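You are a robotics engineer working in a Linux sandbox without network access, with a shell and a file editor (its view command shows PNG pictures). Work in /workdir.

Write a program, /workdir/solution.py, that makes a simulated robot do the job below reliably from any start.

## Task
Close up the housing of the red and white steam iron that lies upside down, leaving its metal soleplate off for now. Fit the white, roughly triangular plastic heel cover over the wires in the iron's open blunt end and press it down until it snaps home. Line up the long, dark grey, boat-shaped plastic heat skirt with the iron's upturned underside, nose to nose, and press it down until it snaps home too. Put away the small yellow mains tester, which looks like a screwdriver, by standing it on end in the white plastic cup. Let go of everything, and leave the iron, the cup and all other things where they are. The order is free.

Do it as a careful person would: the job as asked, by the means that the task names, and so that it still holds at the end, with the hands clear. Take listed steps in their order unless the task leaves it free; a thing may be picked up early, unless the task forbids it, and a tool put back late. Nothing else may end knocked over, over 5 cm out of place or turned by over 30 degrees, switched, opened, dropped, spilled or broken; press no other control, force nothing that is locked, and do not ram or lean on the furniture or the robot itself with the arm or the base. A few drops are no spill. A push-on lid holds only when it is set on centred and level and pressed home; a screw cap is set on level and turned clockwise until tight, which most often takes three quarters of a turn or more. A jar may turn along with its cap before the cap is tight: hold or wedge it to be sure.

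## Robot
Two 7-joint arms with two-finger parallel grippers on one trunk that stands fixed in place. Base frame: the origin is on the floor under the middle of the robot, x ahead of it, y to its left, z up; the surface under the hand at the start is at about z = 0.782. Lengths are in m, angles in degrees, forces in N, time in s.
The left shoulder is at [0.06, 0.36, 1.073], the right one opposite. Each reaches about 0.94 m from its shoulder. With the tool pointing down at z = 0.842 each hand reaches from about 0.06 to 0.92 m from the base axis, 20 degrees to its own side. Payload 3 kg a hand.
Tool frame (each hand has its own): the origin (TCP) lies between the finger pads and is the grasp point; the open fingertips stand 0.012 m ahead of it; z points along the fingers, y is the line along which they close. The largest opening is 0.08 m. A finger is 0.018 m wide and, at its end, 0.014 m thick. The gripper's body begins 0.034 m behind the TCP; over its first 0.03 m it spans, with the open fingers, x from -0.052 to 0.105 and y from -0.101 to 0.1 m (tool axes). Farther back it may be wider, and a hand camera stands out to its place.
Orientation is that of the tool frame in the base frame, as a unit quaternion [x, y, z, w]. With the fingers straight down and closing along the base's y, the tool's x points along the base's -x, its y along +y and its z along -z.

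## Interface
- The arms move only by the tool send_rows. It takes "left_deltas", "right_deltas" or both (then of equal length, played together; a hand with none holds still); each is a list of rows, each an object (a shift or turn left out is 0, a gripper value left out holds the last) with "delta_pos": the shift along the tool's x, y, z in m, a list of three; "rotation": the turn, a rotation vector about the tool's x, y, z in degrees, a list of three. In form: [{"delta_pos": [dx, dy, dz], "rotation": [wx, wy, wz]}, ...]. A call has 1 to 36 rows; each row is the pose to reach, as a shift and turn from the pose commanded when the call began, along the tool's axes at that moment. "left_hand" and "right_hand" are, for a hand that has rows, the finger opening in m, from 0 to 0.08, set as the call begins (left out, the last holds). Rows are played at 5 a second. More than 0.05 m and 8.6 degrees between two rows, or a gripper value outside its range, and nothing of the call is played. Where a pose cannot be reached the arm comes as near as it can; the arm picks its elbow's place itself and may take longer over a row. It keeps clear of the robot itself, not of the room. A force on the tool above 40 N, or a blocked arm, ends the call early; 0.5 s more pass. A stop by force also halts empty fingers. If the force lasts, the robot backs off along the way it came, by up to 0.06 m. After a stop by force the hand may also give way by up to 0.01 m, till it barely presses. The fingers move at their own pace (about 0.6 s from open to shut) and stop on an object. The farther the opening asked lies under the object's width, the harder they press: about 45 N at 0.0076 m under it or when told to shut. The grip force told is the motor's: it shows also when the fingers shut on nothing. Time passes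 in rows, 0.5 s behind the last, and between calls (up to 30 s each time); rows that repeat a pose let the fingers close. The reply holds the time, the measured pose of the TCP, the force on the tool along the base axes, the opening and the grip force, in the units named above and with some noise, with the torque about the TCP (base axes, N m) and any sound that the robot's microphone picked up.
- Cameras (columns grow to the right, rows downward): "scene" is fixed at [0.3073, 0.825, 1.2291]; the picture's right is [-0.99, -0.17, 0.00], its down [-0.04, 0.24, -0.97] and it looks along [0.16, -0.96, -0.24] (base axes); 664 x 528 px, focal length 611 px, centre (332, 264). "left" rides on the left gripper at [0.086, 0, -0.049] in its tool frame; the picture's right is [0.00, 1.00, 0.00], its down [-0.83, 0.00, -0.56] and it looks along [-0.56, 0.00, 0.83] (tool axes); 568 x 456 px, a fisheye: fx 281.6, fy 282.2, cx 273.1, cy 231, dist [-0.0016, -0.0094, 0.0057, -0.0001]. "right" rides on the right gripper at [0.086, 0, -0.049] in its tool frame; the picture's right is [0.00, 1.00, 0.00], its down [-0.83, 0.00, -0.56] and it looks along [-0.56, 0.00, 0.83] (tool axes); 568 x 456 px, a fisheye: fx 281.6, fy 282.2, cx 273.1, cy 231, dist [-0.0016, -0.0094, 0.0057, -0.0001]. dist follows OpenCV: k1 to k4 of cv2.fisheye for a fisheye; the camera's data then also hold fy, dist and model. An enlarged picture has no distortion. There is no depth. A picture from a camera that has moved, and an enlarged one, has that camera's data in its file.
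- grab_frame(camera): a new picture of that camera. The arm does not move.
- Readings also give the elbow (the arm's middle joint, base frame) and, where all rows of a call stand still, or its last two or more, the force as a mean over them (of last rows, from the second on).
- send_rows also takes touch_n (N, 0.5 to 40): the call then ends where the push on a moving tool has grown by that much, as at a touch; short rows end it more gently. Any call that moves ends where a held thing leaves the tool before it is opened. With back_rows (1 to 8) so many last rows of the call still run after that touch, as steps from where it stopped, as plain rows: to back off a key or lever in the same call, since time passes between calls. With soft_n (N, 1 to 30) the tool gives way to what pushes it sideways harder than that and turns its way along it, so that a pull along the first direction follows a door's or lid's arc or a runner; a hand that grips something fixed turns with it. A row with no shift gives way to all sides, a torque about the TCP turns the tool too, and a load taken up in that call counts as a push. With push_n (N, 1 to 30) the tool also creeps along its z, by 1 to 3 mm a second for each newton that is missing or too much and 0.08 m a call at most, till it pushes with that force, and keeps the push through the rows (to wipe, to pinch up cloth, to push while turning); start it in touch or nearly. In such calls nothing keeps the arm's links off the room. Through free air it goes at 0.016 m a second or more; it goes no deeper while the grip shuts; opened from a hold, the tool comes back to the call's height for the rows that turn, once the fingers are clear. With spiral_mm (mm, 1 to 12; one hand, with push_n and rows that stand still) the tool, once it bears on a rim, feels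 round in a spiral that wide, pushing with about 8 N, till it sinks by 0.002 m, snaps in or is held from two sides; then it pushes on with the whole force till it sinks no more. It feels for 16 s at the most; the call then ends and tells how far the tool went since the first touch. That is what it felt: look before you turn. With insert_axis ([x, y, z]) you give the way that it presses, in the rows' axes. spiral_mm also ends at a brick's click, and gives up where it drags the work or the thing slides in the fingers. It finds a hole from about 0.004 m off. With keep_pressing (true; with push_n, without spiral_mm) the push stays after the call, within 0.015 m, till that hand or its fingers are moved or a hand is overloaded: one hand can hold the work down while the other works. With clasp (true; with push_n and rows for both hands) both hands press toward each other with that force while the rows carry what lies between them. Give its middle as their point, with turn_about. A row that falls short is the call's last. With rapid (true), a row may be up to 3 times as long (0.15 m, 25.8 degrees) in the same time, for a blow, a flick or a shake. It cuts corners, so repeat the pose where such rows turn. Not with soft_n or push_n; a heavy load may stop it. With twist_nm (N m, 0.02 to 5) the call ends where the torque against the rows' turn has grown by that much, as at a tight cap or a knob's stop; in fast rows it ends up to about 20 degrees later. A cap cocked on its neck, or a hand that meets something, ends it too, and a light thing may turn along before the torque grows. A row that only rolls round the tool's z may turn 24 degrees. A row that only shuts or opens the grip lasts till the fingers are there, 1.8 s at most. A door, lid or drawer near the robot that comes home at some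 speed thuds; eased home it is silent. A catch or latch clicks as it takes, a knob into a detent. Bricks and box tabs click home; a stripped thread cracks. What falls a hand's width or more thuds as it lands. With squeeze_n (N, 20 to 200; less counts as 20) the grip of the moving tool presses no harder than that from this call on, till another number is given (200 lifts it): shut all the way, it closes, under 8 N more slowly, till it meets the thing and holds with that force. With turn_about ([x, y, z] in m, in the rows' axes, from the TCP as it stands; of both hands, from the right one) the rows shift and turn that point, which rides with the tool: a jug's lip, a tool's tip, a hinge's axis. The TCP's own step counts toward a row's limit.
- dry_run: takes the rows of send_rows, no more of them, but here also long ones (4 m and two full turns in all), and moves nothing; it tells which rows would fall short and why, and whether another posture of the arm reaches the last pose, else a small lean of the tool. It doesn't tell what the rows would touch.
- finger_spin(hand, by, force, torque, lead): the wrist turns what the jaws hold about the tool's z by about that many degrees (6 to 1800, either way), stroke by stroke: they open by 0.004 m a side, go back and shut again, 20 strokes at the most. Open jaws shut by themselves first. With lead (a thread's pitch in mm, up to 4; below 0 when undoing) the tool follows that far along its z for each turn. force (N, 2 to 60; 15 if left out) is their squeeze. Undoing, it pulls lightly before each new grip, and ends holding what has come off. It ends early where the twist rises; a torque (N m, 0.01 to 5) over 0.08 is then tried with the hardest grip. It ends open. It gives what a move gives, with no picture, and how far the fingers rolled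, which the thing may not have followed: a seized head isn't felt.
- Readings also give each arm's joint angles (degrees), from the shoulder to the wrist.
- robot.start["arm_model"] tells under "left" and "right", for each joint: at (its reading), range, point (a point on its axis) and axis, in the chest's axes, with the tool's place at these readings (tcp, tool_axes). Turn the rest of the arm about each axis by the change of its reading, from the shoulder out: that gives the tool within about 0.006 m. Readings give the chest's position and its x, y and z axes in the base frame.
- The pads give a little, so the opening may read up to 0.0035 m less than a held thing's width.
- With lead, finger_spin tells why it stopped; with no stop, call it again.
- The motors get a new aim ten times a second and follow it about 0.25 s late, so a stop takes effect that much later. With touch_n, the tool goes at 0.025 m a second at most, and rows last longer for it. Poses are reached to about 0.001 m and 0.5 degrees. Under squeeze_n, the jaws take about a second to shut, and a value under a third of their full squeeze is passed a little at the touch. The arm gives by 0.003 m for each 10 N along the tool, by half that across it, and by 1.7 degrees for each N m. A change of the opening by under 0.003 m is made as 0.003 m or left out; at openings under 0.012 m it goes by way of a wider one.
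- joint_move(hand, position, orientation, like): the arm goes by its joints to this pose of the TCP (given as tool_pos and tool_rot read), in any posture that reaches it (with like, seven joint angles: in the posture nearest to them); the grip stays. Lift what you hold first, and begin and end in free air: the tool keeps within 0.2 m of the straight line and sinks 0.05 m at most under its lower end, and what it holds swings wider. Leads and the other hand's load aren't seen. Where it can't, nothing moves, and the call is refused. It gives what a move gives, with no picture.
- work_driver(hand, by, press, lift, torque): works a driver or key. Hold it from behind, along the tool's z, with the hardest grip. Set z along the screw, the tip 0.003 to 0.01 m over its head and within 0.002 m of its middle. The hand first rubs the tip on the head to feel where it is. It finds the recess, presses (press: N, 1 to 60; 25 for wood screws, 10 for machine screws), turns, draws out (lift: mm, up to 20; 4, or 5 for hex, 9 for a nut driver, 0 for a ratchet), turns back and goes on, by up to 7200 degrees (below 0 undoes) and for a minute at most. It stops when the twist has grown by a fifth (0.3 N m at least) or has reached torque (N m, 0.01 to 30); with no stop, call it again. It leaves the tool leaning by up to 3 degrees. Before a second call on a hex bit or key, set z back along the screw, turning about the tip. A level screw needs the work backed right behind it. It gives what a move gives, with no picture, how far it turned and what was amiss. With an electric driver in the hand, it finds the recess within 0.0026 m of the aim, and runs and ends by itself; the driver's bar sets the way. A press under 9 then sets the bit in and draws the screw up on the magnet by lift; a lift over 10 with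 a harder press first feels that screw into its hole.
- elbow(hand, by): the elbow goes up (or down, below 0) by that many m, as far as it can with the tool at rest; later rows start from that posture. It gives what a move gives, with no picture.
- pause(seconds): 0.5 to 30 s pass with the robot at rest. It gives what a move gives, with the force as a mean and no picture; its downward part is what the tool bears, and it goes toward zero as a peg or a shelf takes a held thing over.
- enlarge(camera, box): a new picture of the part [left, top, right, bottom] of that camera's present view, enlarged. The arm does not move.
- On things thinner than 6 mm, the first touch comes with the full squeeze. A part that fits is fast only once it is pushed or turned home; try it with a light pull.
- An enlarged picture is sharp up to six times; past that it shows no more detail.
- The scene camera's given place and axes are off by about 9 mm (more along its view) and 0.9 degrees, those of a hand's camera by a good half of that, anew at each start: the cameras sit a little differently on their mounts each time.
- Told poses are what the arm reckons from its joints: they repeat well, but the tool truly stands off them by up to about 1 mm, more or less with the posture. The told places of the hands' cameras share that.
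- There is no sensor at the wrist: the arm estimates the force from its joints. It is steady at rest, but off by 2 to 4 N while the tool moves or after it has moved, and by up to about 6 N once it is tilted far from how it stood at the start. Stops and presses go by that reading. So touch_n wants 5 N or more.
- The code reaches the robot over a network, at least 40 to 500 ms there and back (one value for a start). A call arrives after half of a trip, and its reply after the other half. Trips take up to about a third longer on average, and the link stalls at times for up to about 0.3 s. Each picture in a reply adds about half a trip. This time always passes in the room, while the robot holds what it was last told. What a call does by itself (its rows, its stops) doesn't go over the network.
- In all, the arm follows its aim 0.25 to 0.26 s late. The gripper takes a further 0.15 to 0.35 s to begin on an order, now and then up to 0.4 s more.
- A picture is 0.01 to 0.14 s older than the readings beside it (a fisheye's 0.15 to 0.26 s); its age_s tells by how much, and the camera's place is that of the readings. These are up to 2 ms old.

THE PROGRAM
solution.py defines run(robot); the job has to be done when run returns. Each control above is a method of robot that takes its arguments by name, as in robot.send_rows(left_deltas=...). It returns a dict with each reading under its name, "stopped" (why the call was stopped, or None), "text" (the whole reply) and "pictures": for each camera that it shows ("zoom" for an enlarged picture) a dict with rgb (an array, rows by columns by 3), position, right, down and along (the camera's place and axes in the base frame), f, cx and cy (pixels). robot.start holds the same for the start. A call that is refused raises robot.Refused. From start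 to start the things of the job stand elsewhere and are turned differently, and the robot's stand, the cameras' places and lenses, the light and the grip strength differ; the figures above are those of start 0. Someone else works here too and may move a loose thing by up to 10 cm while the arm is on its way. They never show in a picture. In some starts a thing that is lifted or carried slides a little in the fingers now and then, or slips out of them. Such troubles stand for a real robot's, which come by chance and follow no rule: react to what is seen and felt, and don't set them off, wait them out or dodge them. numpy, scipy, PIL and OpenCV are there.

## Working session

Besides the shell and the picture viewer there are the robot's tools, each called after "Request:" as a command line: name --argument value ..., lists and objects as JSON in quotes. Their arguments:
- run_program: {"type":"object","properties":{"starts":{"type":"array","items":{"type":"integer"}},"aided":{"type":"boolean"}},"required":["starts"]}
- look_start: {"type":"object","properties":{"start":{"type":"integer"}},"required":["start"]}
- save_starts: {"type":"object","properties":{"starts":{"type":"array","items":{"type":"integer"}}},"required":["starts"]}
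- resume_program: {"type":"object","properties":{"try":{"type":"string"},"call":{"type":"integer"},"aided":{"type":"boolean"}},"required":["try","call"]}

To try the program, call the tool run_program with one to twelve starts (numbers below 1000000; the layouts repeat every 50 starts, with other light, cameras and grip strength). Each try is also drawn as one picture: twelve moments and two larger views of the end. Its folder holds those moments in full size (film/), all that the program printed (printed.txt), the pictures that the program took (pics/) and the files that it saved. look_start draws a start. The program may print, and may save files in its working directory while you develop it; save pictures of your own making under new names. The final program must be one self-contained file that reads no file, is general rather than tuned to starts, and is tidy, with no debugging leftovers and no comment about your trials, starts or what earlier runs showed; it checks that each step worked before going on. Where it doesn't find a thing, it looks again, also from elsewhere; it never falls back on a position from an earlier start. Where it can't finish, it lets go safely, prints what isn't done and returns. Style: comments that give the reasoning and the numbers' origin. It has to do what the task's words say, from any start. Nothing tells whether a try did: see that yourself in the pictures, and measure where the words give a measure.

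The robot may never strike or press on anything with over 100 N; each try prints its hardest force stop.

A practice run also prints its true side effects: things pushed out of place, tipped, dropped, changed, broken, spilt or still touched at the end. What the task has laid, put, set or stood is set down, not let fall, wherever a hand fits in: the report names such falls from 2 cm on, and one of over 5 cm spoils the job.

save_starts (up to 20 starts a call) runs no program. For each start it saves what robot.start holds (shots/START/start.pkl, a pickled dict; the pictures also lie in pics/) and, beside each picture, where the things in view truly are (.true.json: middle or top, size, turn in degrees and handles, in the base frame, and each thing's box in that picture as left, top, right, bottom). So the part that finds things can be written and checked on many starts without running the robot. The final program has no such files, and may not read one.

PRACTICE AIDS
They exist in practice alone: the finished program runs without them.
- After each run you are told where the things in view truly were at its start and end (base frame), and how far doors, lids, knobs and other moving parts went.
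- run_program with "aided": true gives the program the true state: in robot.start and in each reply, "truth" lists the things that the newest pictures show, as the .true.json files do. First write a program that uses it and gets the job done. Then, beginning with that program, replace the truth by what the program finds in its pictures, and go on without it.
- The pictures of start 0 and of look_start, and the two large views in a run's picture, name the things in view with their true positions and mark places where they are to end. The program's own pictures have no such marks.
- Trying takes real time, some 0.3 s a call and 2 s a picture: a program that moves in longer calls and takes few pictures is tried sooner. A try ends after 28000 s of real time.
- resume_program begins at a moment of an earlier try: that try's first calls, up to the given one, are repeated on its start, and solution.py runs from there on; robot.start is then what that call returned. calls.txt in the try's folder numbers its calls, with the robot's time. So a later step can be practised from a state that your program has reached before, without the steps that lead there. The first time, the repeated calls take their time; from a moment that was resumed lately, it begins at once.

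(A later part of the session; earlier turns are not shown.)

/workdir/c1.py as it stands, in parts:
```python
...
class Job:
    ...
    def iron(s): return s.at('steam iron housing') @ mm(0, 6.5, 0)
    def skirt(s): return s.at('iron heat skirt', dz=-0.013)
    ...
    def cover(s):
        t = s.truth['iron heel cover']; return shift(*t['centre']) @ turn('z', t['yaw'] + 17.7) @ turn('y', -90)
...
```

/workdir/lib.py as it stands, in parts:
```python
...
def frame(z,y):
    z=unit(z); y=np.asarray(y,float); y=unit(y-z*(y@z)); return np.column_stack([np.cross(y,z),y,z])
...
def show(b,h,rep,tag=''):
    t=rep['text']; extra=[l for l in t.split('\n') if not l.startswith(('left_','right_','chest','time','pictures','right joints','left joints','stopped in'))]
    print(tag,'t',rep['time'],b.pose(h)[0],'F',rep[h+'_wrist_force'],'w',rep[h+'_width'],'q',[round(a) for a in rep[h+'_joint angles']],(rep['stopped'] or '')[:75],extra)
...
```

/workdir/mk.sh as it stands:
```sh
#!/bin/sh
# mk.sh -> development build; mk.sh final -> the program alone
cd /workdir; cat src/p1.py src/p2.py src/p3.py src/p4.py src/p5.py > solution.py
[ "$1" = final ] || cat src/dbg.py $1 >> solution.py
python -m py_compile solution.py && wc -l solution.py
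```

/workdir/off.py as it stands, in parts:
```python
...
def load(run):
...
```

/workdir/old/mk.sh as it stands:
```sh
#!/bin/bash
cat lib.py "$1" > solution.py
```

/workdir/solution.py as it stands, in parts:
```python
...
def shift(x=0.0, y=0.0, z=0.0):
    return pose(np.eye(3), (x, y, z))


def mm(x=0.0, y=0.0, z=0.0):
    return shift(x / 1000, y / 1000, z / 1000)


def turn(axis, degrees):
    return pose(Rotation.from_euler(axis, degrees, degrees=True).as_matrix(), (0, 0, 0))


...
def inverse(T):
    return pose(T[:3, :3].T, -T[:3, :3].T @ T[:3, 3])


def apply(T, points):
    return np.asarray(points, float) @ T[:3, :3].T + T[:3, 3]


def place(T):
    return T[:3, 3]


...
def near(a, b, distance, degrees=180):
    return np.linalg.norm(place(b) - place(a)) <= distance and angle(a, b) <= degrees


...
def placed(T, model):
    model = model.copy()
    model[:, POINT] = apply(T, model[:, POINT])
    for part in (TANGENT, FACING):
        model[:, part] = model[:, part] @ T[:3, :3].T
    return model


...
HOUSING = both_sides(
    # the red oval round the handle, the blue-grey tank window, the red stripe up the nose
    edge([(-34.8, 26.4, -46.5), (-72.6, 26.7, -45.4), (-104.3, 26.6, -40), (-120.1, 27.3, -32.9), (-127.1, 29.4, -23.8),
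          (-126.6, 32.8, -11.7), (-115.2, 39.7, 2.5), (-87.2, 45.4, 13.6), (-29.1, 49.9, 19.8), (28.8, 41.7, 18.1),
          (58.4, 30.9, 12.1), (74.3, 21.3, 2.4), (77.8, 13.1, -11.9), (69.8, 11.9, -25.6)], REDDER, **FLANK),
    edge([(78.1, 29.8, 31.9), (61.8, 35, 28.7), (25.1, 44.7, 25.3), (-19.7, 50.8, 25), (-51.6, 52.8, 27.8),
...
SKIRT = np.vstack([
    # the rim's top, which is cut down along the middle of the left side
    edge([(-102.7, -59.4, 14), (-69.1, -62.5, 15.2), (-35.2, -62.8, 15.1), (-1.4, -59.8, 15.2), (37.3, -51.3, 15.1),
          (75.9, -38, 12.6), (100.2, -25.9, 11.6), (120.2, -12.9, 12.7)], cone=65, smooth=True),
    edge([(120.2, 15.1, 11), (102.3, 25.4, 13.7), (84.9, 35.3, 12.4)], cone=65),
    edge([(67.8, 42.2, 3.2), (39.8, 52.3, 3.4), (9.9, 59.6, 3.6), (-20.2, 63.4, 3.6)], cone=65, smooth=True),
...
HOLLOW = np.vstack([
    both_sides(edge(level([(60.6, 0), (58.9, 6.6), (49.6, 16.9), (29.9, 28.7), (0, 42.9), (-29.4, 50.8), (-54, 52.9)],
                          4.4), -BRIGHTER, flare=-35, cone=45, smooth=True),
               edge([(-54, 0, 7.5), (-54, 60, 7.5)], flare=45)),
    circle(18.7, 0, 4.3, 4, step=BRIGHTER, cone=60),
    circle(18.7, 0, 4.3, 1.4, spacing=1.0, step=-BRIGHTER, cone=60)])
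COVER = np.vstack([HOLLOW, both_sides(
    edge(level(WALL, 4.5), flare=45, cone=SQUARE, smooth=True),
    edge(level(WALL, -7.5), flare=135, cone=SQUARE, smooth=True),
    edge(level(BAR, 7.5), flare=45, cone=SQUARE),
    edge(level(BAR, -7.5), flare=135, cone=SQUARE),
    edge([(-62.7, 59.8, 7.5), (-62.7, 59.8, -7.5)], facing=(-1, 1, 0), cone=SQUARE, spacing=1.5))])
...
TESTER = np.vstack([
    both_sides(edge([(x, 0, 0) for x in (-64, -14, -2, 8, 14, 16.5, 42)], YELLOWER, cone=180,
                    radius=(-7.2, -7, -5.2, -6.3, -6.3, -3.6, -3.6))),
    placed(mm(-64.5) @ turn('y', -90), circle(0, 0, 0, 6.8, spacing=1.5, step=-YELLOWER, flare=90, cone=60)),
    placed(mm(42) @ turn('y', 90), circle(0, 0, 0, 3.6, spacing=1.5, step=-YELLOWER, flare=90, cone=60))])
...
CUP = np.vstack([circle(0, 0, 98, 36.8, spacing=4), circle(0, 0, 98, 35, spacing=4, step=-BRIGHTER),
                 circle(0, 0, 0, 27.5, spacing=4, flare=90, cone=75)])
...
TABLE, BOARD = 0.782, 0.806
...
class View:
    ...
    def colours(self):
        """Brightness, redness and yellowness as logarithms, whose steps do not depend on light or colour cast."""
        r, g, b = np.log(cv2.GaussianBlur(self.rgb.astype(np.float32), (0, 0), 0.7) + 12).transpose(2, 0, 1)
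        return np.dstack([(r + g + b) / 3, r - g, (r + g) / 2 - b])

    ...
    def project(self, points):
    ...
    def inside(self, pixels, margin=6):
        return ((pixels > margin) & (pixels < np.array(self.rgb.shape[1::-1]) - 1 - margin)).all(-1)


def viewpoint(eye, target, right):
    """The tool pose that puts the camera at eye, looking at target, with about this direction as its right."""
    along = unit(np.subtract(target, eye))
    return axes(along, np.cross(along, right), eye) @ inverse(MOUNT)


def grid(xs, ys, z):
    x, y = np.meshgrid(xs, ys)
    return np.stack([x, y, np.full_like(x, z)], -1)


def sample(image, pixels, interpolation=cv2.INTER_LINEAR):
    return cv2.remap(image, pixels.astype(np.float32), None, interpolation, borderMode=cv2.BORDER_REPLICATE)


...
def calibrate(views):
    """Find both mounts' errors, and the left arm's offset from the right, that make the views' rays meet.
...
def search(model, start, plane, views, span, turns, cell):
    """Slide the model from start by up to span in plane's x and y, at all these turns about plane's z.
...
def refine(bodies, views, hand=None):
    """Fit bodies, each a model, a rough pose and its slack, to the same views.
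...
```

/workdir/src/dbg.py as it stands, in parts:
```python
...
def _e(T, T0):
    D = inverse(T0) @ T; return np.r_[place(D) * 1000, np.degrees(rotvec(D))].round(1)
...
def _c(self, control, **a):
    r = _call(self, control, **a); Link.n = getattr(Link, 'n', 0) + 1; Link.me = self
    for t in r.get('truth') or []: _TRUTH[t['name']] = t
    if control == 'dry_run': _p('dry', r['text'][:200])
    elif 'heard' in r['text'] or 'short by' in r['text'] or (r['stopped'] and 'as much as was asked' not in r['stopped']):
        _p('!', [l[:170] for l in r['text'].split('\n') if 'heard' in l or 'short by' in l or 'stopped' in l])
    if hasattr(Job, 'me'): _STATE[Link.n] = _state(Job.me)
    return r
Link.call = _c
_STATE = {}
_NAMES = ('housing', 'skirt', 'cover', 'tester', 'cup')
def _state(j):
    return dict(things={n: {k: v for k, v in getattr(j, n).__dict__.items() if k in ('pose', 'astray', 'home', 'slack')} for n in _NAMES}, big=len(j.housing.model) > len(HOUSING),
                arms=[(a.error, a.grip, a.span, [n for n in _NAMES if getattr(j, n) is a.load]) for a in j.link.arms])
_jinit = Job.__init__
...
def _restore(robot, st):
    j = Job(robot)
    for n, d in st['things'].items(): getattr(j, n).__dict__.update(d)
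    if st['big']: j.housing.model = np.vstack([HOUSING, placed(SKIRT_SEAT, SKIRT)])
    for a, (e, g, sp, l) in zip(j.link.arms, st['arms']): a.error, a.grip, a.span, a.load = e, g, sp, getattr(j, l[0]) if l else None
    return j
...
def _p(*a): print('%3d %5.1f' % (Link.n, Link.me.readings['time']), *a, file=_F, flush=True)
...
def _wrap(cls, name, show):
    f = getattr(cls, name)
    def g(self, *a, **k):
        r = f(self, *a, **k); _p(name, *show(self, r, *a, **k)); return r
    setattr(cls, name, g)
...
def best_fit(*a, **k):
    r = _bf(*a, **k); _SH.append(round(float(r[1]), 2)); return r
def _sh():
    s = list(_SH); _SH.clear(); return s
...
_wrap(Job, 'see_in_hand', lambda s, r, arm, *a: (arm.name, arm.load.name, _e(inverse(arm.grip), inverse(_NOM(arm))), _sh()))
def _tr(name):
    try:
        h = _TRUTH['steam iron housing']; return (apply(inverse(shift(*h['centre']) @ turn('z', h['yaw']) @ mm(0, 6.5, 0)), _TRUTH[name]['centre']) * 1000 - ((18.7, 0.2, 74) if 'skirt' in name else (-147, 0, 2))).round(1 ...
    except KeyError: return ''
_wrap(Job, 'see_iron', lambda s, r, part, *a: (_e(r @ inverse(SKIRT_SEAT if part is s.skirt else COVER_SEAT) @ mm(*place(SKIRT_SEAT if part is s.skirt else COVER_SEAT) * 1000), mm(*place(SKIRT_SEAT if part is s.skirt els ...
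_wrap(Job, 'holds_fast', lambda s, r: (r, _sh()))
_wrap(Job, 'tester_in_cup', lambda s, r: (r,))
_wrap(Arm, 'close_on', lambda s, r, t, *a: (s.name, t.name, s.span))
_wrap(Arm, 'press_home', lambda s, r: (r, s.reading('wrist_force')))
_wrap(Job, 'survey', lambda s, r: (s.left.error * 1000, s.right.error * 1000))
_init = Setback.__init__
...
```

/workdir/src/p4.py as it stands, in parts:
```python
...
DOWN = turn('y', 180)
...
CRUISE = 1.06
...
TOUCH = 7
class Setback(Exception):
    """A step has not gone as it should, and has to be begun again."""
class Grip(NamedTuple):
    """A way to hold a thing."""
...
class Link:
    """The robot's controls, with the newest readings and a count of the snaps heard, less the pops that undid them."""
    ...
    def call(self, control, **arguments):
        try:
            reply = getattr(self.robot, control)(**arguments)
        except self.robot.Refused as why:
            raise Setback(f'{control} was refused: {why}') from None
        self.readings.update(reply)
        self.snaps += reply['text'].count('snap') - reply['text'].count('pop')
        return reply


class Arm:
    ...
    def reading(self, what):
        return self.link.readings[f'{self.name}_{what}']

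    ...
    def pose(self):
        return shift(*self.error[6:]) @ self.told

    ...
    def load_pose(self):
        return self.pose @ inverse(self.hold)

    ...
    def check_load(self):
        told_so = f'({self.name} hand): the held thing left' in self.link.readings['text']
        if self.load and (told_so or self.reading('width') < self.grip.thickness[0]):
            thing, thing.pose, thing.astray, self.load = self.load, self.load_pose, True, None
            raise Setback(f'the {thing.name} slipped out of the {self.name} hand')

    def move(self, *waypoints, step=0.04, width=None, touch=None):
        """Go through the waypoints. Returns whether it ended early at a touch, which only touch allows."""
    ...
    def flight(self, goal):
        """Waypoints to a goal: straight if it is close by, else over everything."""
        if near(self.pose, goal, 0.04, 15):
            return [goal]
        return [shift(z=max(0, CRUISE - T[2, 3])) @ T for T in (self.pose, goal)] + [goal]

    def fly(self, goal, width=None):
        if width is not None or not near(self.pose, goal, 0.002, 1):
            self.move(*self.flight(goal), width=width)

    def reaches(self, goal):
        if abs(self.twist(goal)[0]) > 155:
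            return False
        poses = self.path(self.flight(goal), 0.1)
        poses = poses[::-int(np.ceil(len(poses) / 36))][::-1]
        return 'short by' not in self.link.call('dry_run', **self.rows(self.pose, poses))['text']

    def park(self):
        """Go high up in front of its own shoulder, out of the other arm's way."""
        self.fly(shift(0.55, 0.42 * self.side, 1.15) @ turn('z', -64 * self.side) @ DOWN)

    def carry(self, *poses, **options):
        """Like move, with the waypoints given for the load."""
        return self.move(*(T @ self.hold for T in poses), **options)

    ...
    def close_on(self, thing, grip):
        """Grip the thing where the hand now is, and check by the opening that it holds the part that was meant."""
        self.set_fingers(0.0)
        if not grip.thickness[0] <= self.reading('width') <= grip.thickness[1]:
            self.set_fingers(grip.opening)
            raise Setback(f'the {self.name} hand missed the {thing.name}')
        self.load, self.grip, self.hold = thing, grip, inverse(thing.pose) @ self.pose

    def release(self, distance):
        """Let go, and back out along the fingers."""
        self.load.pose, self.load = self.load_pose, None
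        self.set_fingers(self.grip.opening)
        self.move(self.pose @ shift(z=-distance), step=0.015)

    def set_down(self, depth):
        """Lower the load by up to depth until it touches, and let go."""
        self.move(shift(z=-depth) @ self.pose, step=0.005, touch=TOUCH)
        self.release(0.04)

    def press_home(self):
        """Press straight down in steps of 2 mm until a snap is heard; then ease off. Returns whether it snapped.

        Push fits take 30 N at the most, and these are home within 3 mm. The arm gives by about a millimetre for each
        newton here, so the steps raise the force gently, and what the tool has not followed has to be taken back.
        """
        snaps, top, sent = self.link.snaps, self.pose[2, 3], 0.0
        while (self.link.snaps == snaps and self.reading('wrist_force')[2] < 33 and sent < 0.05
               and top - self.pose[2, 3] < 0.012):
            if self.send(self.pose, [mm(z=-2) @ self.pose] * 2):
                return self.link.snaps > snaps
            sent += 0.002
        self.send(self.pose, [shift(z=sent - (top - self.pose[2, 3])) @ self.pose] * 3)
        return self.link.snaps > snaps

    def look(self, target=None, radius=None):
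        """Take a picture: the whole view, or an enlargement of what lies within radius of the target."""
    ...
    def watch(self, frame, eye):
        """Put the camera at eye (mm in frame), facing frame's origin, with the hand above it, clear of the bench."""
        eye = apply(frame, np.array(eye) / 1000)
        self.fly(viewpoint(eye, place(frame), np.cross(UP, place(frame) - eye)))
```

```bash
cd /workdir; python - <<'E'
s=open('src/p4.py').read()
s=s.replace('''        self.snaps += reply['text'].count('snap') - reply['text'].count('pop')
''','''        heard = reply['text'].partition('heard:')[2].partition('\\n')[0]
        self.snaps += heard.count('snap') - heard.count('pop')
''')
s=s.replace("and these are home within 3 mm.","and these are home within 7 mm.")
open('src/p4.py','w').write(s)
E
cat > src/p5.py <<'E'
# -------------------------------------------------------------------------------------------------------- the job

# Where the two parts sit on the housing once they are home, measured in pictures of the closed iron.
SKIRT_SEAT = mm(18.7, 1, 61) @ turn('z', 0.3)
COVER_SEAT = mm(-147, 0, 2) @ turn('y', 90)

# Slack for refine, in m and radians. A thing at rest is level, unless it has fallen on something.
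RESTING = np.array([0.02, 0.02, 0.001, 0.002, 0.002, 0.2])
FREE = np.array([0.02, 0.02, 0.02, 0.1, 0.1, 0.2])
KNOWN = np.array([0.0005, 0.0005, 0.001, 0.005, 0.005, 0.005])

# A gripped thing can slide and turn only in the plane of the pads, which gives each grip its slack. The iron lies
# near the end of the arms' reach, so the hand works on it leaning toward its left flank, which faces the robot.
# The skirt is too wide for the jaws, but has an upright tab of 2.5 x 22 x 21 mm at its rear end.
BY_TAB = Grip(mm(-121, 5, 23.5) @ turn('x', -35) @ turn('z', 90) @ DOWN, 0.02, (0.0015, 0.005),
              np.array([0.001, 0.004, 0.004, 0.006, 0.02, 0.01]))
# Shut fingertips press on its floor here, inside the rim that bears it, so that it does not tip.
SKIRT_PRESS = mm(-65, 20, 26) @ turn('x', -45) @ turn('z', 90) @ DOWN
# The cover goes on upright, held from above by its bar. The inner finger has to end above the housing's rear wall,
# or it is wedged in between the two.
BY_BAR = Grip(mm(-63.5, 3, 0) @ turn('y', -90) @ turn('x', -25) @ turn('z', 90) @ DOWN, 0.03, (0.011, 0.017),
              np.array([0.004, 0.004, 0.001, 0.01, 0.01, 0.05]))
# No grip from the table gives that, so the left hand picks it up and hands it over: by the wall if it lies hollow
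# side up, else across its tapering end. The first of each list is the one for the handover.
BY_WALL = [Grip(mm(15, -37 * side, 8) @ turn('z', 20 * side + half_turn) @ DOWN, 0.022, (0.002, 0.007),
                np.array([0.004, 0.0015, 0.004, 0.015, 0.05, 0.03])) for half_turn in (0, 180) for side in (1, -1)]
BY_TAPER = [Grip(mm(36, 0, -7.5) @ turn('z', half_turn), 0.08, (0.045, 0.076), FREE / 4) for half_turn in (180, 0)]
# It is handed over above the bare mat, tip down, with the gripped side toward the left arm.
HANDOVER = shift(0.56, 0.04, 0.92) @ turn('z', 75) @ turn('y', 70)
HANDOVER_BY_WALL, HANDOVER_BY_TAPER = HANDOVER @ turn('z', 15), HANDOVER @ turn('z', -15) @ turn('x', 180)
# The tester is taken with the fingertips 2 mm over the table. For the cup, it is taken at the end of its handle, and
# the hand leans toward that end, so that it still comes from above when the tester is upright.
BY_HANDLE = [Grip(mm(x, 0, 8.8) @ turn('y', -lean) @ turn('z', half_turn) @ DOWN, 0.03, (0.009, 0.016),
                  np.array([0.01, 0.001, 0.01, 0.001, 0.1, 0.02]))
             for x, lean, half_turn in ((-56, 12, 180), (-30, 0, 180), (-30, 0, 0))]

# A right fit bears out 0.5 to 0.95 of a model's edges, a wrong one under 0.35.
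ENOUGH = 0.4
# The tester's yellowness is 0.7 and more; the board and the brass parts stay under 0.5.
YELLOW = 0.55
# Eye, target and heading of the right camera's views of the bench; the left takes their mirror images.
# The wide range of headings is what tells an error of the mount from a shift of the scene.
SURVEY = [((0.42, -0.08, 1.15), (0.48, -0.03, 0.78), 0), ((0.45, -0.10, 1.00), (0.78, -0.06, 0.82), 0),
          ((0.60, 0.09, 1.12), (0.64, -0.03, 0.80), -50), ((0.64, -0.30, 1.10), (0.68, -0.03, 0.80), 90),
          ((0.78, -0.10, 1.20), (0.64, -0.04, 0.80), 140), ((0.80, -0.08, 1.22), (0.86, -0.05, 0.85), 140)]
# The bench is searched in squares round these points, since which edges show depends on where a thing lies.
PATCHES = [(x, y) for y in (0, -0.36, 0.36) for x in (0.44, 0.86)]
# Points on the gripper's body and camera, in the tool frame.
HAND = np.vstack([grid((-0.035, 0.0, 0.035), np.linspace(-0.1, 0.1, 9), z).reshape(-1, 3) for z in (-0.034, -0.08)]
                 + [grid((0.065, 0.105), (-0.025, 0.025), z).reshape(-1, 3) for z in (-0.034, -0.07)])


class Thing:
    """Something to be found: its model, the heights at which its origin can rest, and what is known of it."""

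    def __init__(self, name, model, heights, turns=range(0, 360, 4)):
        self.name, self.model, self.heights, self.turns = name, model, heights, turns
        self.pose = None     # where it was last known to be
        self.astray = False  # whether it has since fallen or been moved
        self.home = None     # where it was first found, which is a clear place to put it down
        self.failed = []     # the arms and grips that have failed to pick it up from where it now lies
        self.done = False


def yellowness(view, points):
    pixels = view.project(points)
    return sample(view.colours[..., 2], pixels[None])[0] * view.inside(pixels)


class Job:
    def __init__(self, robot):
        self.link = Link(robot)
        self.left, self.right = self.link.arms
        self.housing = Thing('iron', HOUSING, [BOARD + 0.061])
        self.skirt = Thing('heat skirt', SKIRT, [BOARD + 0.122, BOARD, TABLE])
        self.cover = Thing('heel cover', COVER[len(HOLLOW):], [TABLE + 0.0075, BOARD + 0.0075])
        self.tester = Thing('mains tester', TESTER, [TABLE + 0.0065, BOARD + 0.0065])
        self.cup = Thing('cup', CUP, [TABLE], turns=[0])
        self.overview, self.calibrated = [], False
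        # A part that has not snapped is set a little to either side of where its seat seems to be next time.
        self.asides = {part: itertools.cycle((0, 0, 1.3, -1.3)) for part in (self.skirt, self.cover)}

    def other(self, arm):
        return self.right if arm is self.left else self.left

    # ---- finding things

    def sweep(self, arm):
        """Look the bench over with one arm, while the other keeps out of the way."""
        self.other(arm).park()
        views, mirror = [], np.array([1, -arm.side, 1])
        for eye, target, heading in SURVEY:
            goal = viewpoint(mirror * eye, mirror * target, turn('z', -arm.side * heading)[:3, 1])
            (arm.move if views else arm.fly)(goal)
            views.append(arm.look())
        return views

    def survey(self):
        """Calibrate the cameras, unless that has been done, and so get an overview of the bench."""
        if not self.calibrated:
            self.overview = self.sweep(self.left) + self.sweep(self.right)
            errors, gap = calibrate(self.overview)
            if gap > 0.0012:  # the arms' own errors leave gaps of about 0.5 mm
                raise Setback('the cameras could not be calibrated')
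            self.left.error, self.right.error, self.calibrated = errors['left'], errors['right'], True

    def spot(self, thing, views, middles, span, hand=None, enough=ENOUGH):
        """Search the views for the thing at rest within span of the middles. Returns whether it is there."""
        found, share = None, enough
        for height, (x, y, *_) in itertools.product(thing.heights, middles):
            start = shift(x, y, height)
            guesses = search(thing.model, start, start, views, span, thing.turns, 0.003 if span < 0.2 else 0.004)
            if thing is self.tester:  # so small a shape is matched by clutter too, so its colour has to be right
                core = np.outer(np.linspace(-0.06, 0.035, 20), (1, 0, 0))
                guesses = [T for T in guesses if max(np.median(yellowness(v, apply(T, core))) for v in views) > YELLOW]
                guesses = guesses[:1]
            if guesses and (fit := best_fit(thing.model, guesses, RESTING, views, hand))[1] > share:
                found, share = fit
            if share > enough + 0.13:
                break
        if found is not None:
            self.note(thing, found, views, hand)
        return found is not None

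    def note(self, thing, found, views, hand):
        """Take note of a thing's pose. The cover's outline is the same either way up, so its hollow has to show."""
        if thing is self.cover:
            found = found if found[2, 2] > 0 else found @ turn('x', 180)
            if best_fit(HOLLOW, [found], KNOWN, views, hand)[1] < 0.45:
                found = best_fit(COVER, [found @ turn('x', 180)], RESTING, views, hand)[0]
        thing.pose, thing.astray = found, False
        if thing.home is None:
            thing.home = found

    def find(self, thing):
        """Look for a thing whose place is not known: where it was last seen, and then all over the bench."""
        def spotted(views):
            # Seen from afar and from all sides, less of a model is borne out; a closer look always follows.
            return self.spot(thing, views, PATCHES, 0.22, enough=0.3)

        self.survey()
        if thing.astray:
            x, y, _ = place(thing.pose)
            arm = self.left if y > -0.05 else self.right
            self.other(arm).park()
            for aside, heading in ((0, 0), (0.08, 60), (-0.08, -60)):
                arm.fly(shift(min(x, 0.72), y + aside, CRUISE + 0.02) @ turn('z', heading) @ DOWN, width=0.08)
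                if self.spot(thing, [arm.look((x, y, BOARD), 0.25)], [(x, y)], 0.18, arm.name):
                    return
        elif thing.pose is not None or spotted(self.overview):
            return
        if not (spotted(self.sweep(self.left)) or spotted(self.sweep(self.right))):
            raise Setback(f'the {thing.name} is not to be seen')

    def track(self, thing, views, hand):
        """Follow a resting thing that has probably stayed where it was, but may have been shifted by 0.1 m."""
        found, share = best_fit(thing.model, [thing.pose], RESTING, views, hand)
        if share < 0.7:
            guesses = search(thing.model, thing.pose, thing.pose, views, 0.012, range(-6, 7, 2), 0.003)
            found, share = best_fit(thing.model, [found] + guesses, RESTING, views, hand)
        if share > 0.5:
            self.note(thing, found, views, hand)
        elif not self.spot(thing, views, [place(thing.pose)], 0.13, hand):
            thing.astray = True
            raise Setback(f'the {thing.name} is no longer where it was')

    def see_in_hand(self, arm, model, views, hand):
        """Measure how the load sits in the fingers, in which it may have slid by up to 25 mm."""
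        pads = arm.pose @ turn('x', 90)
        guesses = [arm.load_pose] + search(model, arm.load_pose, pads, views, 0.025, range(-24, 25, 3), 0.002)
        found, share = best_fit(model, guesses, arm.grip.slack, views, hand)
        arm.check_load()
        if share < 0.3:
            raise Setback(f'the {arm.load.name} does not show in the {arm.name} hand')
        arm.load.pose, arm.hold = found, inverse(found) @ arm.pose

    def watch_iron(self):
        self.left.watch(self.housing.pose @ mm(z=20), (100, 290, 70))

    def see_iron(self):
        """Find the iron in pictures from the right hand, which works on it, and from its flank. Returns them."""
        nose, hand = apply(self.housing.pose, (0.13, 0, 0)), place(self.right.pose)
        views = [self.right.look(), self.left.look((nose + hand) / 2, np.linalg.norm(nose - hand) / 2 + 0.03)]
        self.track(self.housing, views, 'right')
        return views

    def see_on_iron(self, part, model, views):
        """Measure the housing and a part in the same pictures, so that the cameras' errors drop out of their
        relative pose. Returns the part's pose on the housing."""
        right = self.right
        if right.load:
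            self.see_in_hand(right, model, views, 'right')
        slack = right.grip.slack if right.load else FREE / 4
        (self.housing.pose, part.pose), (_, share) = refine(
            [(self.housing.model, self.housing.pose, RESTING), (model, part.pose, slack)], views, 'right')
        if right.load:
            right.hold = inverse(part.pose) @ right.pose
        elif share < 0.3:
            part.astray = True
            raise Setback(f'the {part.name} is not where it was left')
        return inverse(self.housing.pose) @ part.pose

    # ---- picking up and putting down

    def has_room(self, tool):
        """Whether the gripper's body keeps about 10 mm from the cup and the iron."""
        x, y, z = apply(inverse(self.cup.pose) @ tool, HAND).T
        at_iron = np.abs(apply(inverse(self.housing.pose) @ tool, HAND)) < (0.155, 0.07, 0.08)
        return not np.any((np.hypot(x, y) < 0.047) & (z < 0.11) | at_iron.all(1))

    def way_to(self, thing, ways):
        """The first of the ways, each an arm and a grip, that comes from above, has room and is within reach."""
        for number in sorted(range(len(ways)), key=thing.failed.count):
            arm, grip = ways[number]
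            goal = thing.pose @ grip.pose
            if goal[2, 2] < -0.7 and self.has_room(goal):
                self.other(arm).park()
                if arm.reaches(goal):
                    return number
        thing.astray = True
        raise Setback(f'no hand can get at the {thing.name}')

    def approach(self, thing, arm, grip):
        """Come down over a thing in two stages, with a look at each. Returns whether it is still as it was."""
        for height in (0.14, 0.04):
            before = thing.pose
            above = shift(z=height) @ before @ grip.pose
            arm.move(*arm.flight(above) if height > 0.1 else [above], width=grip.opening)
            self.track(thing, [arm.look()], arm.name)
            if not near(before, thing.pose, height / 5, 8):
                return False
        return True

    def pick(self, thing, wanted, spare=()):
        """Pick a thing up in one of the wanted ways. If only a spare one is possible, first put it back with that."""
        ways = [*wanted, *spare]
        for needed in (self.housing, self.cup, thing):
            self.find(needed)
        for _ in range(6):
            number = self.way_to(thing, ways)
            arm, grip = ways[number]
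            if not self.approach(thing, arm, grip):
                continue
            thing.failed.append(number)
            goal = thing.pose @ grip.pose
            arm.move(shift(z=0.03) @ goal, goal, step=0.01, touch=TOUCH)
            if not near(arm.pose, goal, 0.004):
                raise Setback(f'something is in the way at the {thing.name}')
            arm.close_on(thing, grip)
            thing.failed.clear()
            if number < len(wanted):
                return
            self.put_back(arm)
        raise Setback(f'the {thing.name} does not stay put')

    def convey(self, arm, goal):
        """Lift the load clear of the cup, and of the iron if that is near; take it across; only then turn it."""
        here = arm.load_pose
        by_iron = near(here, self.housing.pose, 0.3)
        lowest = here[2, 3] - 0.008 - 0.066 * np.hypot(*here[2, :2])  # cover and tester reach 66 mm from their middles
        high = shift(z=max(0.02, (BOARD + 0.16 if by_iron else TABLE + 0.105) - lowest)) @ here
        arm.carry(shift(z=0.005) @ here, shift(z=0.02) @ here, high, shift(*(place(goal) - place(here))[:2]) @ high, goal)

    def put_back(self, arm):
        """Lay the load, which was picked up lying flat, where it was first found, with the same side up as now."""
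        home = arm.load.home
        if (home @ arm.grip.pose)[2, 2] > 0:
            home = home @ turn('x', 180)
        self.convey(arm, shift(z=0.11) @ home)
        arm.carry(shift(z=0.025) @ home)
        arm.set_down(0.028)

    # ---- heat skirt

    def lay_skirt(self, seat):
        """Lift the skirt by its tab and lay it on its seat. Sliding it there would drag the housing along."""
        right = self.right
        self.pick(self.skirt, [(right, BY_TAB)])
        self.watch_iron()
        rise = max(0.012, (self.housing.pose @ seat)[2, 3] + 0.012 - self.skirt.pose[2, 3])
        right.move(shift(z=rise) @ right.pose, step=0.005)
        for gap in (12, 5):
            right.carry(self.housing.pose @ mm(z=gap) @ seat, step=0.01)
            self.see_on_iron(self.skirt, SKIRT, self.see_iron())
            if not near(right.hold, BY_TAB.pose, 0.008, 6):
                raise Setback('the heat skirt has slid in the fingers')
        # Unsnapped, it rests 1 mm over its seat. Going by touch would make the leaning hand give way sideways.
        right.carry(*(self.housing.pose @ mm(z=gap) @ seat for gap in (5, 1)), step=0.002)
        right.release(0.035)

    def fit_skirt(self):
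        right, seat = self.right, mm(y=next(self.asides[self.skirt])) @ SKIRT_SEAT
        self.lay_skirt(seat)
        if not near(self.see_on_iron(self.skirt, SKIRT, self.see_iron()), mm(z=1) @ seat, 0.003, 2):
            raise Setback('the heat skirt lies off its seat')
        goal = self.housing.pose @ seat @ SKIRT_PRESS
        right.move(shift(z=0.03) @ goal, width=0.0)
        right.move(goal, step=0.005)
        if not right.press_home():
            raise Setback('the heat skirt did not snap home')
        self.housing.model = np.vstack([HOUSING, placed(SKIRT_SEAT, SKIRT)])
        self.skirt.done = True

    # ---- heel cover

    def hand_over(self, giver, shown, grip):
        """Pass the cover to the other hand, which takes it with this grip where it is shown."""
        taker = self.other(giver)
        self.convey(giver, shown)
        taker.fly(shown @ grip.pose @ shift(z=-0.09), width=grip.opening)
        self.see_in_hand(giver, COVER, [taker.look(), giver.look()], taker.name)
        goal = self.cover.pose @ grip.pose
        taker.move(goal @ shift(z=-0.04), goal, step=0.015)
        taker.close_on(self.cover, grip)
        giver.release(0.12)

    def upright(self, x, y, z):
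        """The cover's pose when it is turned as on its seat and stands this far (mm, iron's axes) off it."""
        return self.housing.pose @ mm(x, y, z) @ COVER_SEAT

    def back_off_heel(self):
        """Take the cover away from the heel the way it came: over the lugs, clear of the wires, and up."""
        x, y, z = 1000 * (place(inverse(self.housing.pose) @ self.right.load_pose) - place(COVER_SEAT))
        if abs(y) < 30 and z < 45:
            here = self.right.pose
            away = [shift(*self.housing.pose[:3, :3] @ (step / 1000)) @ here
                    for step in np.array([(0, 0, max(0, 6 - z)), (min(0, -9 - x), 0, max(0, 6 - z)),
                                          (min(0, -10 - x), 0, max(0, 28 - z)), (min(0, -25 - x), 0, 50 - z)])]
            self.right.move(*away, step=0.008)

    def bar_in_hand(self, view):
        """The pose of the cover's bar in the right hand, from that hand's own picture, which always shows it alike."""
        right, bar = self.right, COVER[COVER[:, 0] < -0.053]
        return inverse(right.pose) @ best_fit(bar, [right.load_pose], BY_BAR.slack, [view], 'right')[0] @ mm(-58)

    def bring_cover(self, aside):
        """Bring the cover to just behind the heel. Returns False if it has slid in the fingers on the way.

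        Beside the iron both cameras show all of it, so it is measured there. At the heel the iron hides it from the
        flank, and only its bar is watched.
        """
        right = self.right
        self.back_off_heel()
        right.carry(shift(z=0.01) @ right.load_pose, self.upright(-33, 200, 55))
        self.watch_iron()
        views = self.see_iron()
        self.see_on_iron(self.cover, COVER, views)
        if not (near(right.hold, BY_BAR.pose, 0.012, 15) and -0.069 < right.hold[0, 3] < -0.061):
            raise Setback('the heel cover sits badly in the fingers')
        bar = self.bar_in_hand(views[0])
        # The wires stick out of the heel, and the wall passes them best from above.
        for stage, step in (([(-25, 0, 50), (-23, 0, 38)], 0.04), ([(-9, 0, 28), (-8, aside, 8)], 0.01)):
            right.carry(*(self.upright(*at) for at in stage), step=step)
            if not near(self.bar_in_hand(self.see_iron()[0]), bar, 0.0015, 1.5):
                return False
        return True

    def fit_cover(self):
        left, right = self.left, self.right
        self.pick(self.cover, [(left, BY_WALL[0]), (left, BY_TAPER[0])],
                  [(arm, grip) for arm in (left, right) for grip in BY_WALL + BY_TAPER])
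        self.hand_over(left, HANDOVER_BY_WALL if left.grip is BY_WALL[0] else HANDOVER_BY_TAPER, BY_BAR)
        for _ in range(4):
            aside = next(self.asides[self.cover])
            if self.bring_cover(aside):
                right.carry(self.upright(-8, aside, 8), self.upright(1, aside, 7), self.upright(1, aside, 2), step=0.002)
                snaps = self.link.snaps
                if right.press_home():
                    break
        else:
            raise Setback('the heel cover did not snap home')
        right.release(0.04)
        self.cover.done = self.link.snaps > snaps
        if not self.cover.done:
            self.cover.astray = True
            raise Setback('the heel cover has come off again')

    # ---- mains tester

    def tester_in_cup(self):
        """Whether two views from different sides show yellow in the same place just over the cup's rim."""
        views = []
        for eye in ((40, 280, 100), (120, 100, 220)):
            self.left.watch(shift(*place(self.cup.pose)) @ mm(z=100), eye)
            views.append(self.left.look(apply(self.cup.pose, (0, 0, 0.07)), 0.11))
        self.track(self.cup, views, 'left')
        ticks = np.arange(-0.05, 0.05, 0.002)
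        points = apply(self.cup.pose, grid(ticks, ticks, 0.112)).reshape(-1, 3)
        return np.sum(np.all([yellowness(view, points) > YELLOW for view in views], 0)) > 8

    def stand_tester(self):
        left, right = self.left, self.right

        def standing(where, height, lean=0):
            """Blade down, its tip so high over a cup's floor, and the hand on the far side of that."""
            return (shift(*place(where)[:2], TABLE + 0.003 + height) @ turn('z', -30) @ shift(x=0.01) @ turn('x', lean)
                    @ turn('y', 90) @ mm(-66))

        self.pick(self.tester, [(right, BY_HANDLE[0])], [(arm, grip) for arm in (right, left) for grip in BY_HANDLE[1:]])
        left.watch(shift(*place(self.cup.pose)) @ mm(z=130), (40, 280, 100))
        self.convey(right, standing(self.tester.home, 0.12))
        right.carry(standing(self.cup.pose, 0.12))
        views = [right.look(), left.look(apply(self.cup.pose, (0, 0, 0.13)), 0.17)]
        self.track(self.cup, views[1:], 'left')
        self.see_in_hand(right, TESTER, views, 'right')
        cup = self.cup.pose
        right.carry(standing(cup, 0.12), standing(cup, 0.02), standing(cup, 0.012, 10), step=0.02)
        right.carry(standing(cup, -0.01, 10), step=0.002, touch=5)
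        right.release(0.06)
        right.park()
        self.tester.done = self.tester_in_cup()
        if not self.tester.done:
            self.tester.astray = True
            raise Setback('the mains tester does not show in the cup')

    # ---- the whole

    def unload(self):
        """Put down whatever is held. The bar grip cannot lay the cover flat, so that is handed back first."""
        if self.right.load is self.cover and self.right.grip is BY_BAR:
            self.back_off_heel()
            self.left.park()
            self.hand_over(self.right, HANDOVER_BY_WALL, BY_WALL[0])
        for arm in self.link.arms:
            if arm.load is self.skirt:
                arm.set_down(0.03)
            elif arm.load:
                self.clear(self.other(arm))
                self.put_back(arm)

    def clear(self, arm):
        """Back a hand out along its fingers and park it. What it could not put back it sets down where it is."""
        if arm.load:
            arm.set_down(arm.load_pose[2, 3] - TABLE)
        elif arm.pose[2, 3] < CRUISE:
            arm.move(arm.pose @ shift(z=-0.03), step=0.01)
        arm.park()

    def tidy_up(self):
        for step in (self.unload, lambda: self.clear(self.left), lambda: self.clear(self.right)):
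            for _ in range(3):
                if succeeds(step):
                    break


def succeeds(step):
    try:
        step()
    except Setback as trouble:
        print(f'Setback: {trouble}.')
        return False
    return True


def run(robot):
    job = Job(robot)
    # The skirt comes before the cover, whose place on the iron is measured by the skirt's edges too.
    for thing, step, tries in ((job.skirt, job.fit_skirt, 10), (job.cover, job.fit_cover, 20),
                               (job.tester, job.stand_tester, 12)):
        for _ in range(tries):
            succeeds(step)
            job.tidy_up()
            if thing.done:
                break
        print(f'The {thing.name} is in place.' if thing.done else f'NOT DONE: the {thing.name} is not in place.')
E
python - <<'E'
s=open('src/dbg.py').read()
s=s.replace("if k in ('pose', 'astray', 'home', 'slack')","if k in ('pose', 'astray', 'home', 'slack', 'done')")
s=s.replace("arms=[(a.error, a.grip, a.span, [n","arms=[(a.error, a.hold, [i for i, g in enumerate(_GRIPS) if g is a.grip], [n")
s=s.replace("a.error, a.grip, a.span, a.load = e, g, sp, getattr(j, l[0]) if l else None","a.error, a.hold, a.grip, a.load = e, g, _GRIPS[sp[0]] if sp else None, getattr(j, l[0]) if l else None\n    j.calibrated = True")
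s=s.replace("_STATE = {}\n","_STATE = {}\n_GRIPS = [BY_TAB, BY_BAR] + BY_WALL + BY_TAPER + BY_HANDLE\n")
a=s.index("_NOM = "); b=s.index("def _tr(")
s=s[:a]+"_wrap(Job, 'see_in_hand', lambda s, r, arm, *a: (arm.name, arm.load.name, _e(inverse(arm.hold), inverse(arm.grip.pose)), _sh()))\n_wrap(Job, 'bar_in_hand', lambda s, r, v: (_e(r, inverse(BY_BAR.pose) @ mm(-58)), _sh()))\n"+s[b:]
s=s.replace("_wrap(Job, 'see_iron',","_wrap(Job, 'see_on_iron',").replace("_wrap(Job, 'holds_fast', lambda s, r: (r, _sh()))\n","")
s=s.replace("(s.name, t.name, s.span)","(s.name, t.name, s.reading('width'), [i for i, g in enumerate(_GRIPS) if g is s.grip])")
s=s.replace("_wrap(Job, 'survey', lambda s, r: (s.left.error * 1000, s.right.error * 1000))","_cal = calibrate\ndef calibrate(v):\n    r = _cal(v); _p('calibrate', r[0]['left'] * 1000, r[0]['right'] * 1000, r[1]); return r")
s=s.replace("if control == 'dry_run': _p('dry', r['text'][:200])","if control == 'dry_run':\n        if 'every row' not in r['text']: _p('dry', r['text'][:200])")
open('src/dbg.py','w').write(s)
E
./mk.sh; python -c "
import solution"; rm -f trace.txt
```

```text
1242 solution.py
```

```bash
cd /workdir; python - <<'E'
s=open('src/p5.py').read()
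s=s.replace('''        # A part that has not snapped is set a little to either side of where its seat seems to be next time.
        self.asides = {part: itertools.cycle((0, 0, 1.3, -1.3)) for part in (self.skirt, self.cover)}
''','')
s=s.replace('''        self.done = False

''','''        self.presses = 0     # how often it has been pressed
        self.done = False

    @property
    def aside(self):
        """A part that twice has not snapped is set this far (mm) to one side of where its seat seems to be."""
        return (0, 0, 1.3, -1.3)[self.presses % 4]

''')
s=s.replace("mm(y=next(self.asides[self.skirt])) @ SKIRT_SEAT","mm(y=self.skirt.aside) @ SKIRT_SEAT")
s=s.replace("aside = next(self.asides[self.cover])","aside = self.cover.aside")
s=s.replace('''        if not right.press_home():
            raise Setback('the heat skirt''','''        self.skirt.presses += 1
        if not right.press_home():
            raise Setback('the heat skirt''')
s=s.replace('''                snaps = self.link.snaps
                if right''','''                snaps, self.cover.presses = self.link.snaps, self.cover.presses + 1
                if right''')
open('src/p5.py','w').write(s)
E
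./mk.sh
```

```text
1247 solution.py
```

Request:
run_program --starts '[1,0]' --aided true

```text
start 1: the program ran to its end; ended at 289 s after 129 calls; force stops 0; side effects: none; picture: runs/028_start1/film.png
truly, at the start (base frame, m): steam iron housing middle [0.901, -0.016, 0.867], turned 66.0 degrees; yellow mains tester middle [0.486, -0.08, 0.788], turned -90.0 degrees; plastic cup middle [0.385, 0.064, 0.83], turned 39.0 degrees; iron soleplate middle [0.713, -0.085, 0.815], turned 147.0 degrees; black rag middle [0.676, -0.375, 0.799], its own corners [[0.662, -0.21, 0.785], [0.586, -0.525, 0.785], [0.706, -0.524, 0.785], [0.779, -0.232, 0.809]], 56% lying open; large fibre router front antenna middle [0.814, 0.421, 0.838], turned to 4.4 degrees (shut 4.0, open 95.0); iron heel cover middle [0.541, 0.149, 0.789], turned -56.0 degrees; bit case lid middle [0.779, 0.15, 0.819], turned to -0.0 degrees (shut 0.0, open 165.0); red steam seal middle [0.733, 0.112, 0.809], turned -90.0 degrees; screwdriver bit case middle [0.776, 0.158, 0.81], turned -63.0 degrees; large fibre router middle [0.885, 0.346, 0.831], turned -40.0 degrees; steel spring clip middle [0.793, -0.36, 0.808], turned -148.0 degrees; pliers handle middle [0.822, -0.315, 0.812], turned to 0.0 degrees (shut 0.0, open 32.0); iron heat skirt middle [0.882, 0.016, 0.941], turned 57.0 degrees; long red screwdriver middle [0.783, -0.189, 0.816], turned -87.0 degrees
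truly, at the end (base frame, m): steam iron housing middle [0.903, -0.014, 0.867], turned 64.0 degrees; yellow mains tester middle [0.379, 0.064, 0.843], turned 91.0 degrees; plastic cup middle [0.385, 0.064, 0.83], turned 39.0 degrees; black rag middle [0.676, -0.375, 0.799], its own corners [[0.662, -0.21, 0.785], [0.586, -0.525, 0.785], [0.706, -0.524, 0.785], [0.779, -0.232, 0.809]], 56% lying open; fan motor shaft middle [0.789, -0.594, 0.913], turned to -0.0 degrees (shut 0.0, open 360.0); large fibre router front antenna middle [0.814, 0.421, 0.838], turned to 4.4 degrees (shut 4.0, open 95.0); white fan capacitor middle [0.809, -0.405, 0.818], turned -36.0 degrees; steel spring clip middle [0.793, -0.36, 0.808], turned -148.0 degrees; small screw middle [0.776, -0.277, 0.809], turned -140.0 degrees; ceiling fan motor middle [0.789, -0.594, 0.823], turned -90.0 degrees; pliers handle middle [0.822, -0.315, 0.812], turned to 0.0 degrees (shut 0.0, open 32.0); small screw middle [0.838, -0.414, 0.809], turned -170.0 degrees; fan canopy middle [0.877, -0.401, 0.841], turned -162.0 degrees; red pliers middle [0.837, -0.327, 0.813], turned 38.0 degrees
truly, parts that move: large fibre router front antenna turns from 4 (shut) to 95 (open) degrees: 4.4 at the start, 4.4 to 4.4 on the way, 4.4 at the end; bit case lid turns from 0 (shut) to 165 (open) degrees: -0 at the start, -0 to -0 on the way, -0 at the end; pliers handle turns from 0 (shut) to 32 (open) degrees: 0 at the start, 0 to 0 on the way, 0 at the end; fan motor shaft turns from 0 (shut) to 360 (open) degrees: -0 at the start, -0 to -0 on the way, -0 at the end; skirt's neutral contact slides from 0 (shut) to 2 (open) mm: -0 at the start, -0 to -0 on the way, -0 at the end; skirt's live contact slides from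 0 (shut) to 2 (open) mm: -0 at the start, -0 to -0 on the way, -0 at the end; brass terminal screw turns from 0 (shut) to 1080 (open) degrees: 360 at the start, 360 to 360 on the way, 360 at the end; steel terminal screw turns from 0 (shut) to 1080 (open) degrees: 0 at the start, 0 to 0 on the way, 0 at the end
The heat skirt is in place.
The heel cover is in place.
The mains tester is in place.

start 0: the program ran to its end; ended at 875 s after 439 calls; force stops 4, the hardest at 40 N; side effects: none; picture: runs/028_start0/film.png
truly, at the start (base frame, m): steam iron housing middle [0.901, -0.066, 0.867], turned 66.0 degrees; yellow mains tester middle [0.486, -0.13, 0.788], turned -90.0 degrees; plastic cup middle [0.363, 0.019, 0.83], turned 134.0 degrees; iron soleplate middle [0.713, -0.135, 0.815], turned 147.0 degrees; black rag middle [0.676, -0.425, 0.799], its own corners [[0.662, -0.26, 0.785], [0.586, -0.575, 0.785], [0.706, -0.574, 0.785], [0.779, -0.282, 0.809]], 56% lying open; iron heat skirt middle [0.882, -0.034, 0.941], turned 57.0 degrees; pliers handle middle [0.822, -0.365, 0.812], turned to 0.0 degrees (shut 0.0, open 32.0); bit case lid middle [0.779, 0.1, 0.819], turned to -0.0 degrees (shut 0.0, open 165.0); steel spring clip middle [0.793, -0.41, 0.808], turned -148.0 degrees; red steam seal middle [0.733, 0.062, 0.809], turned -90.0 degrees; long red screwdriver middle [0.783, -0.239, 0.816], turned -87.0 degrees; iron heel cover middle [0.541, 0.099, 0.789], turned -56.0 degrees; screwdriver bit case middle [0.776, 0.108, 0.81], turned -63.0 degrees; red pliers middle [0.837, -0.377, 0.813], turned 38.0 degrees; white fan capacitor middle [0.809, -0.455, 0.818], turned -36.0 degrees; green screwdriver middle [0.851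, -0.275, 0.821], turned -80.0 degrees
truly, at the end (base frame, m): steam iron housing middle [0.902, -0.066, 0.867], turned 67.0 degrees; yellow mains tester middle [0.357, 0.018, 0.843], turned 76.0 degrees; plastic cup middle [0.363, 0.019, 0.83], turned 134.0 degrees; black rag middle [0.676, -0.425, 0.799], its own corners [[0.662, -0.26, 0.785], [0.586, -0.575, 0.785], [0.706, -0.574, 0.785], [0.779, -0.282, 0.809]], 56% lying open; fan motor shaft middle [0.789, -0.644, 0.913], turned to -0.0 degrees (shut 0.0, open 360.0); large fibre router front antenna middle [0.814, 0.371, 0.838], turned to 4.4 degrees (shut 4.0, open 95.0); white fan capacitor middle [0.809, -0.455, 0.818], turned -36.0 degrees; steel spring clip middle [0.793, -0.41, 0.808], turned -148.0 degrees; pliers handle middle [0.822, -0.365, 0.812], turned to 0.0 degrees (shut 0.0, open 32.0); red pliers middle [0.837, -0.377, 0.813], turned 38.0 degrees
truly, parts that move: pliers handle turns from 0 (shut) to 32 (open) degrees: 0 at the start, 0 to 0 on the way, 0 at the end; bit case lid turns from 0 (shut) to 165 (open) degrees: -0 at the start, -0 to -0 on the way, -0 at the end; fan motor shaft turns from 0 (shut) to 360 (open) degrees: -0 at the start, -0 to -0 on the way, -0 at the end; large fibre router front antenna turns from 4 (shut) to 95 (open) degrees: 4.4 at the start, 4.4 to 4.4 on the way, 4.4 at the end; large fibre router back antenna turns from 18 (shut) to 95 (open) degrees: 17.7 at the start, 17.7 to 17.7 on the way, 17.7 at the end; skirt's neutral contact slides from 0 (shut) to 2 (open) mm: -0 at the start, -0 to -0 on the way, -0 at the end; skirt's live contact slides from 0 (shut) to 2 (open) mm: -0 at the start, -0 to -0 on the way, -0 at the end; brass terminal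 screw turns from 0 (shut) to 1080 (open) degrees: 360 at the start, 360 to 360 on the way, 360 at the end
Setback: the heat skirt has slid in the fingers.
The heat skirt is in place.
Setback: the heel cover sits badly in the fingers.
Setback: the heel cover slipped out of the right hand.
Setback: the left hand missed the heel cover.
Setback: the heel cover slipped out of the left hand.
Setback: the right hand missed the heel cover.
Setback: the heel cover slipped out of the left hand.
Setback: the left hand missed the heel cover.
Setback: the left arm fell short of its goal.
Setback: the heel cover slipped out of the left hand.
Setback: the right hand missed the heel cover.
Setback: the heel cover slipped out of the left hand.
Setback: the heel cover slipped out of the left hand.
Setback: the heel cover does not show in the left hand.
Setback: the heel cover is no longer where it was.
Setback: the heel cover slipped out of the left hand.
Setback: the left hand missed the heel cover.
Setback: the left arm fell short of its goal.
Setback: the heel cover slipped out of the left hand.
Setback: something is in the way at the heel cover.
Setback: something is in the way at the heel cover.
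Setback: something is in the way at the heel cover.
Setback: something is in the way at the heel cover.
Setback: something is in the way at the heel cover.
NOT DONE: the heel cover is not in place.
Setback: something is in the way at the mains tester.
Setback: something is in the way at the mains tester.
The mains tester is in place.
```

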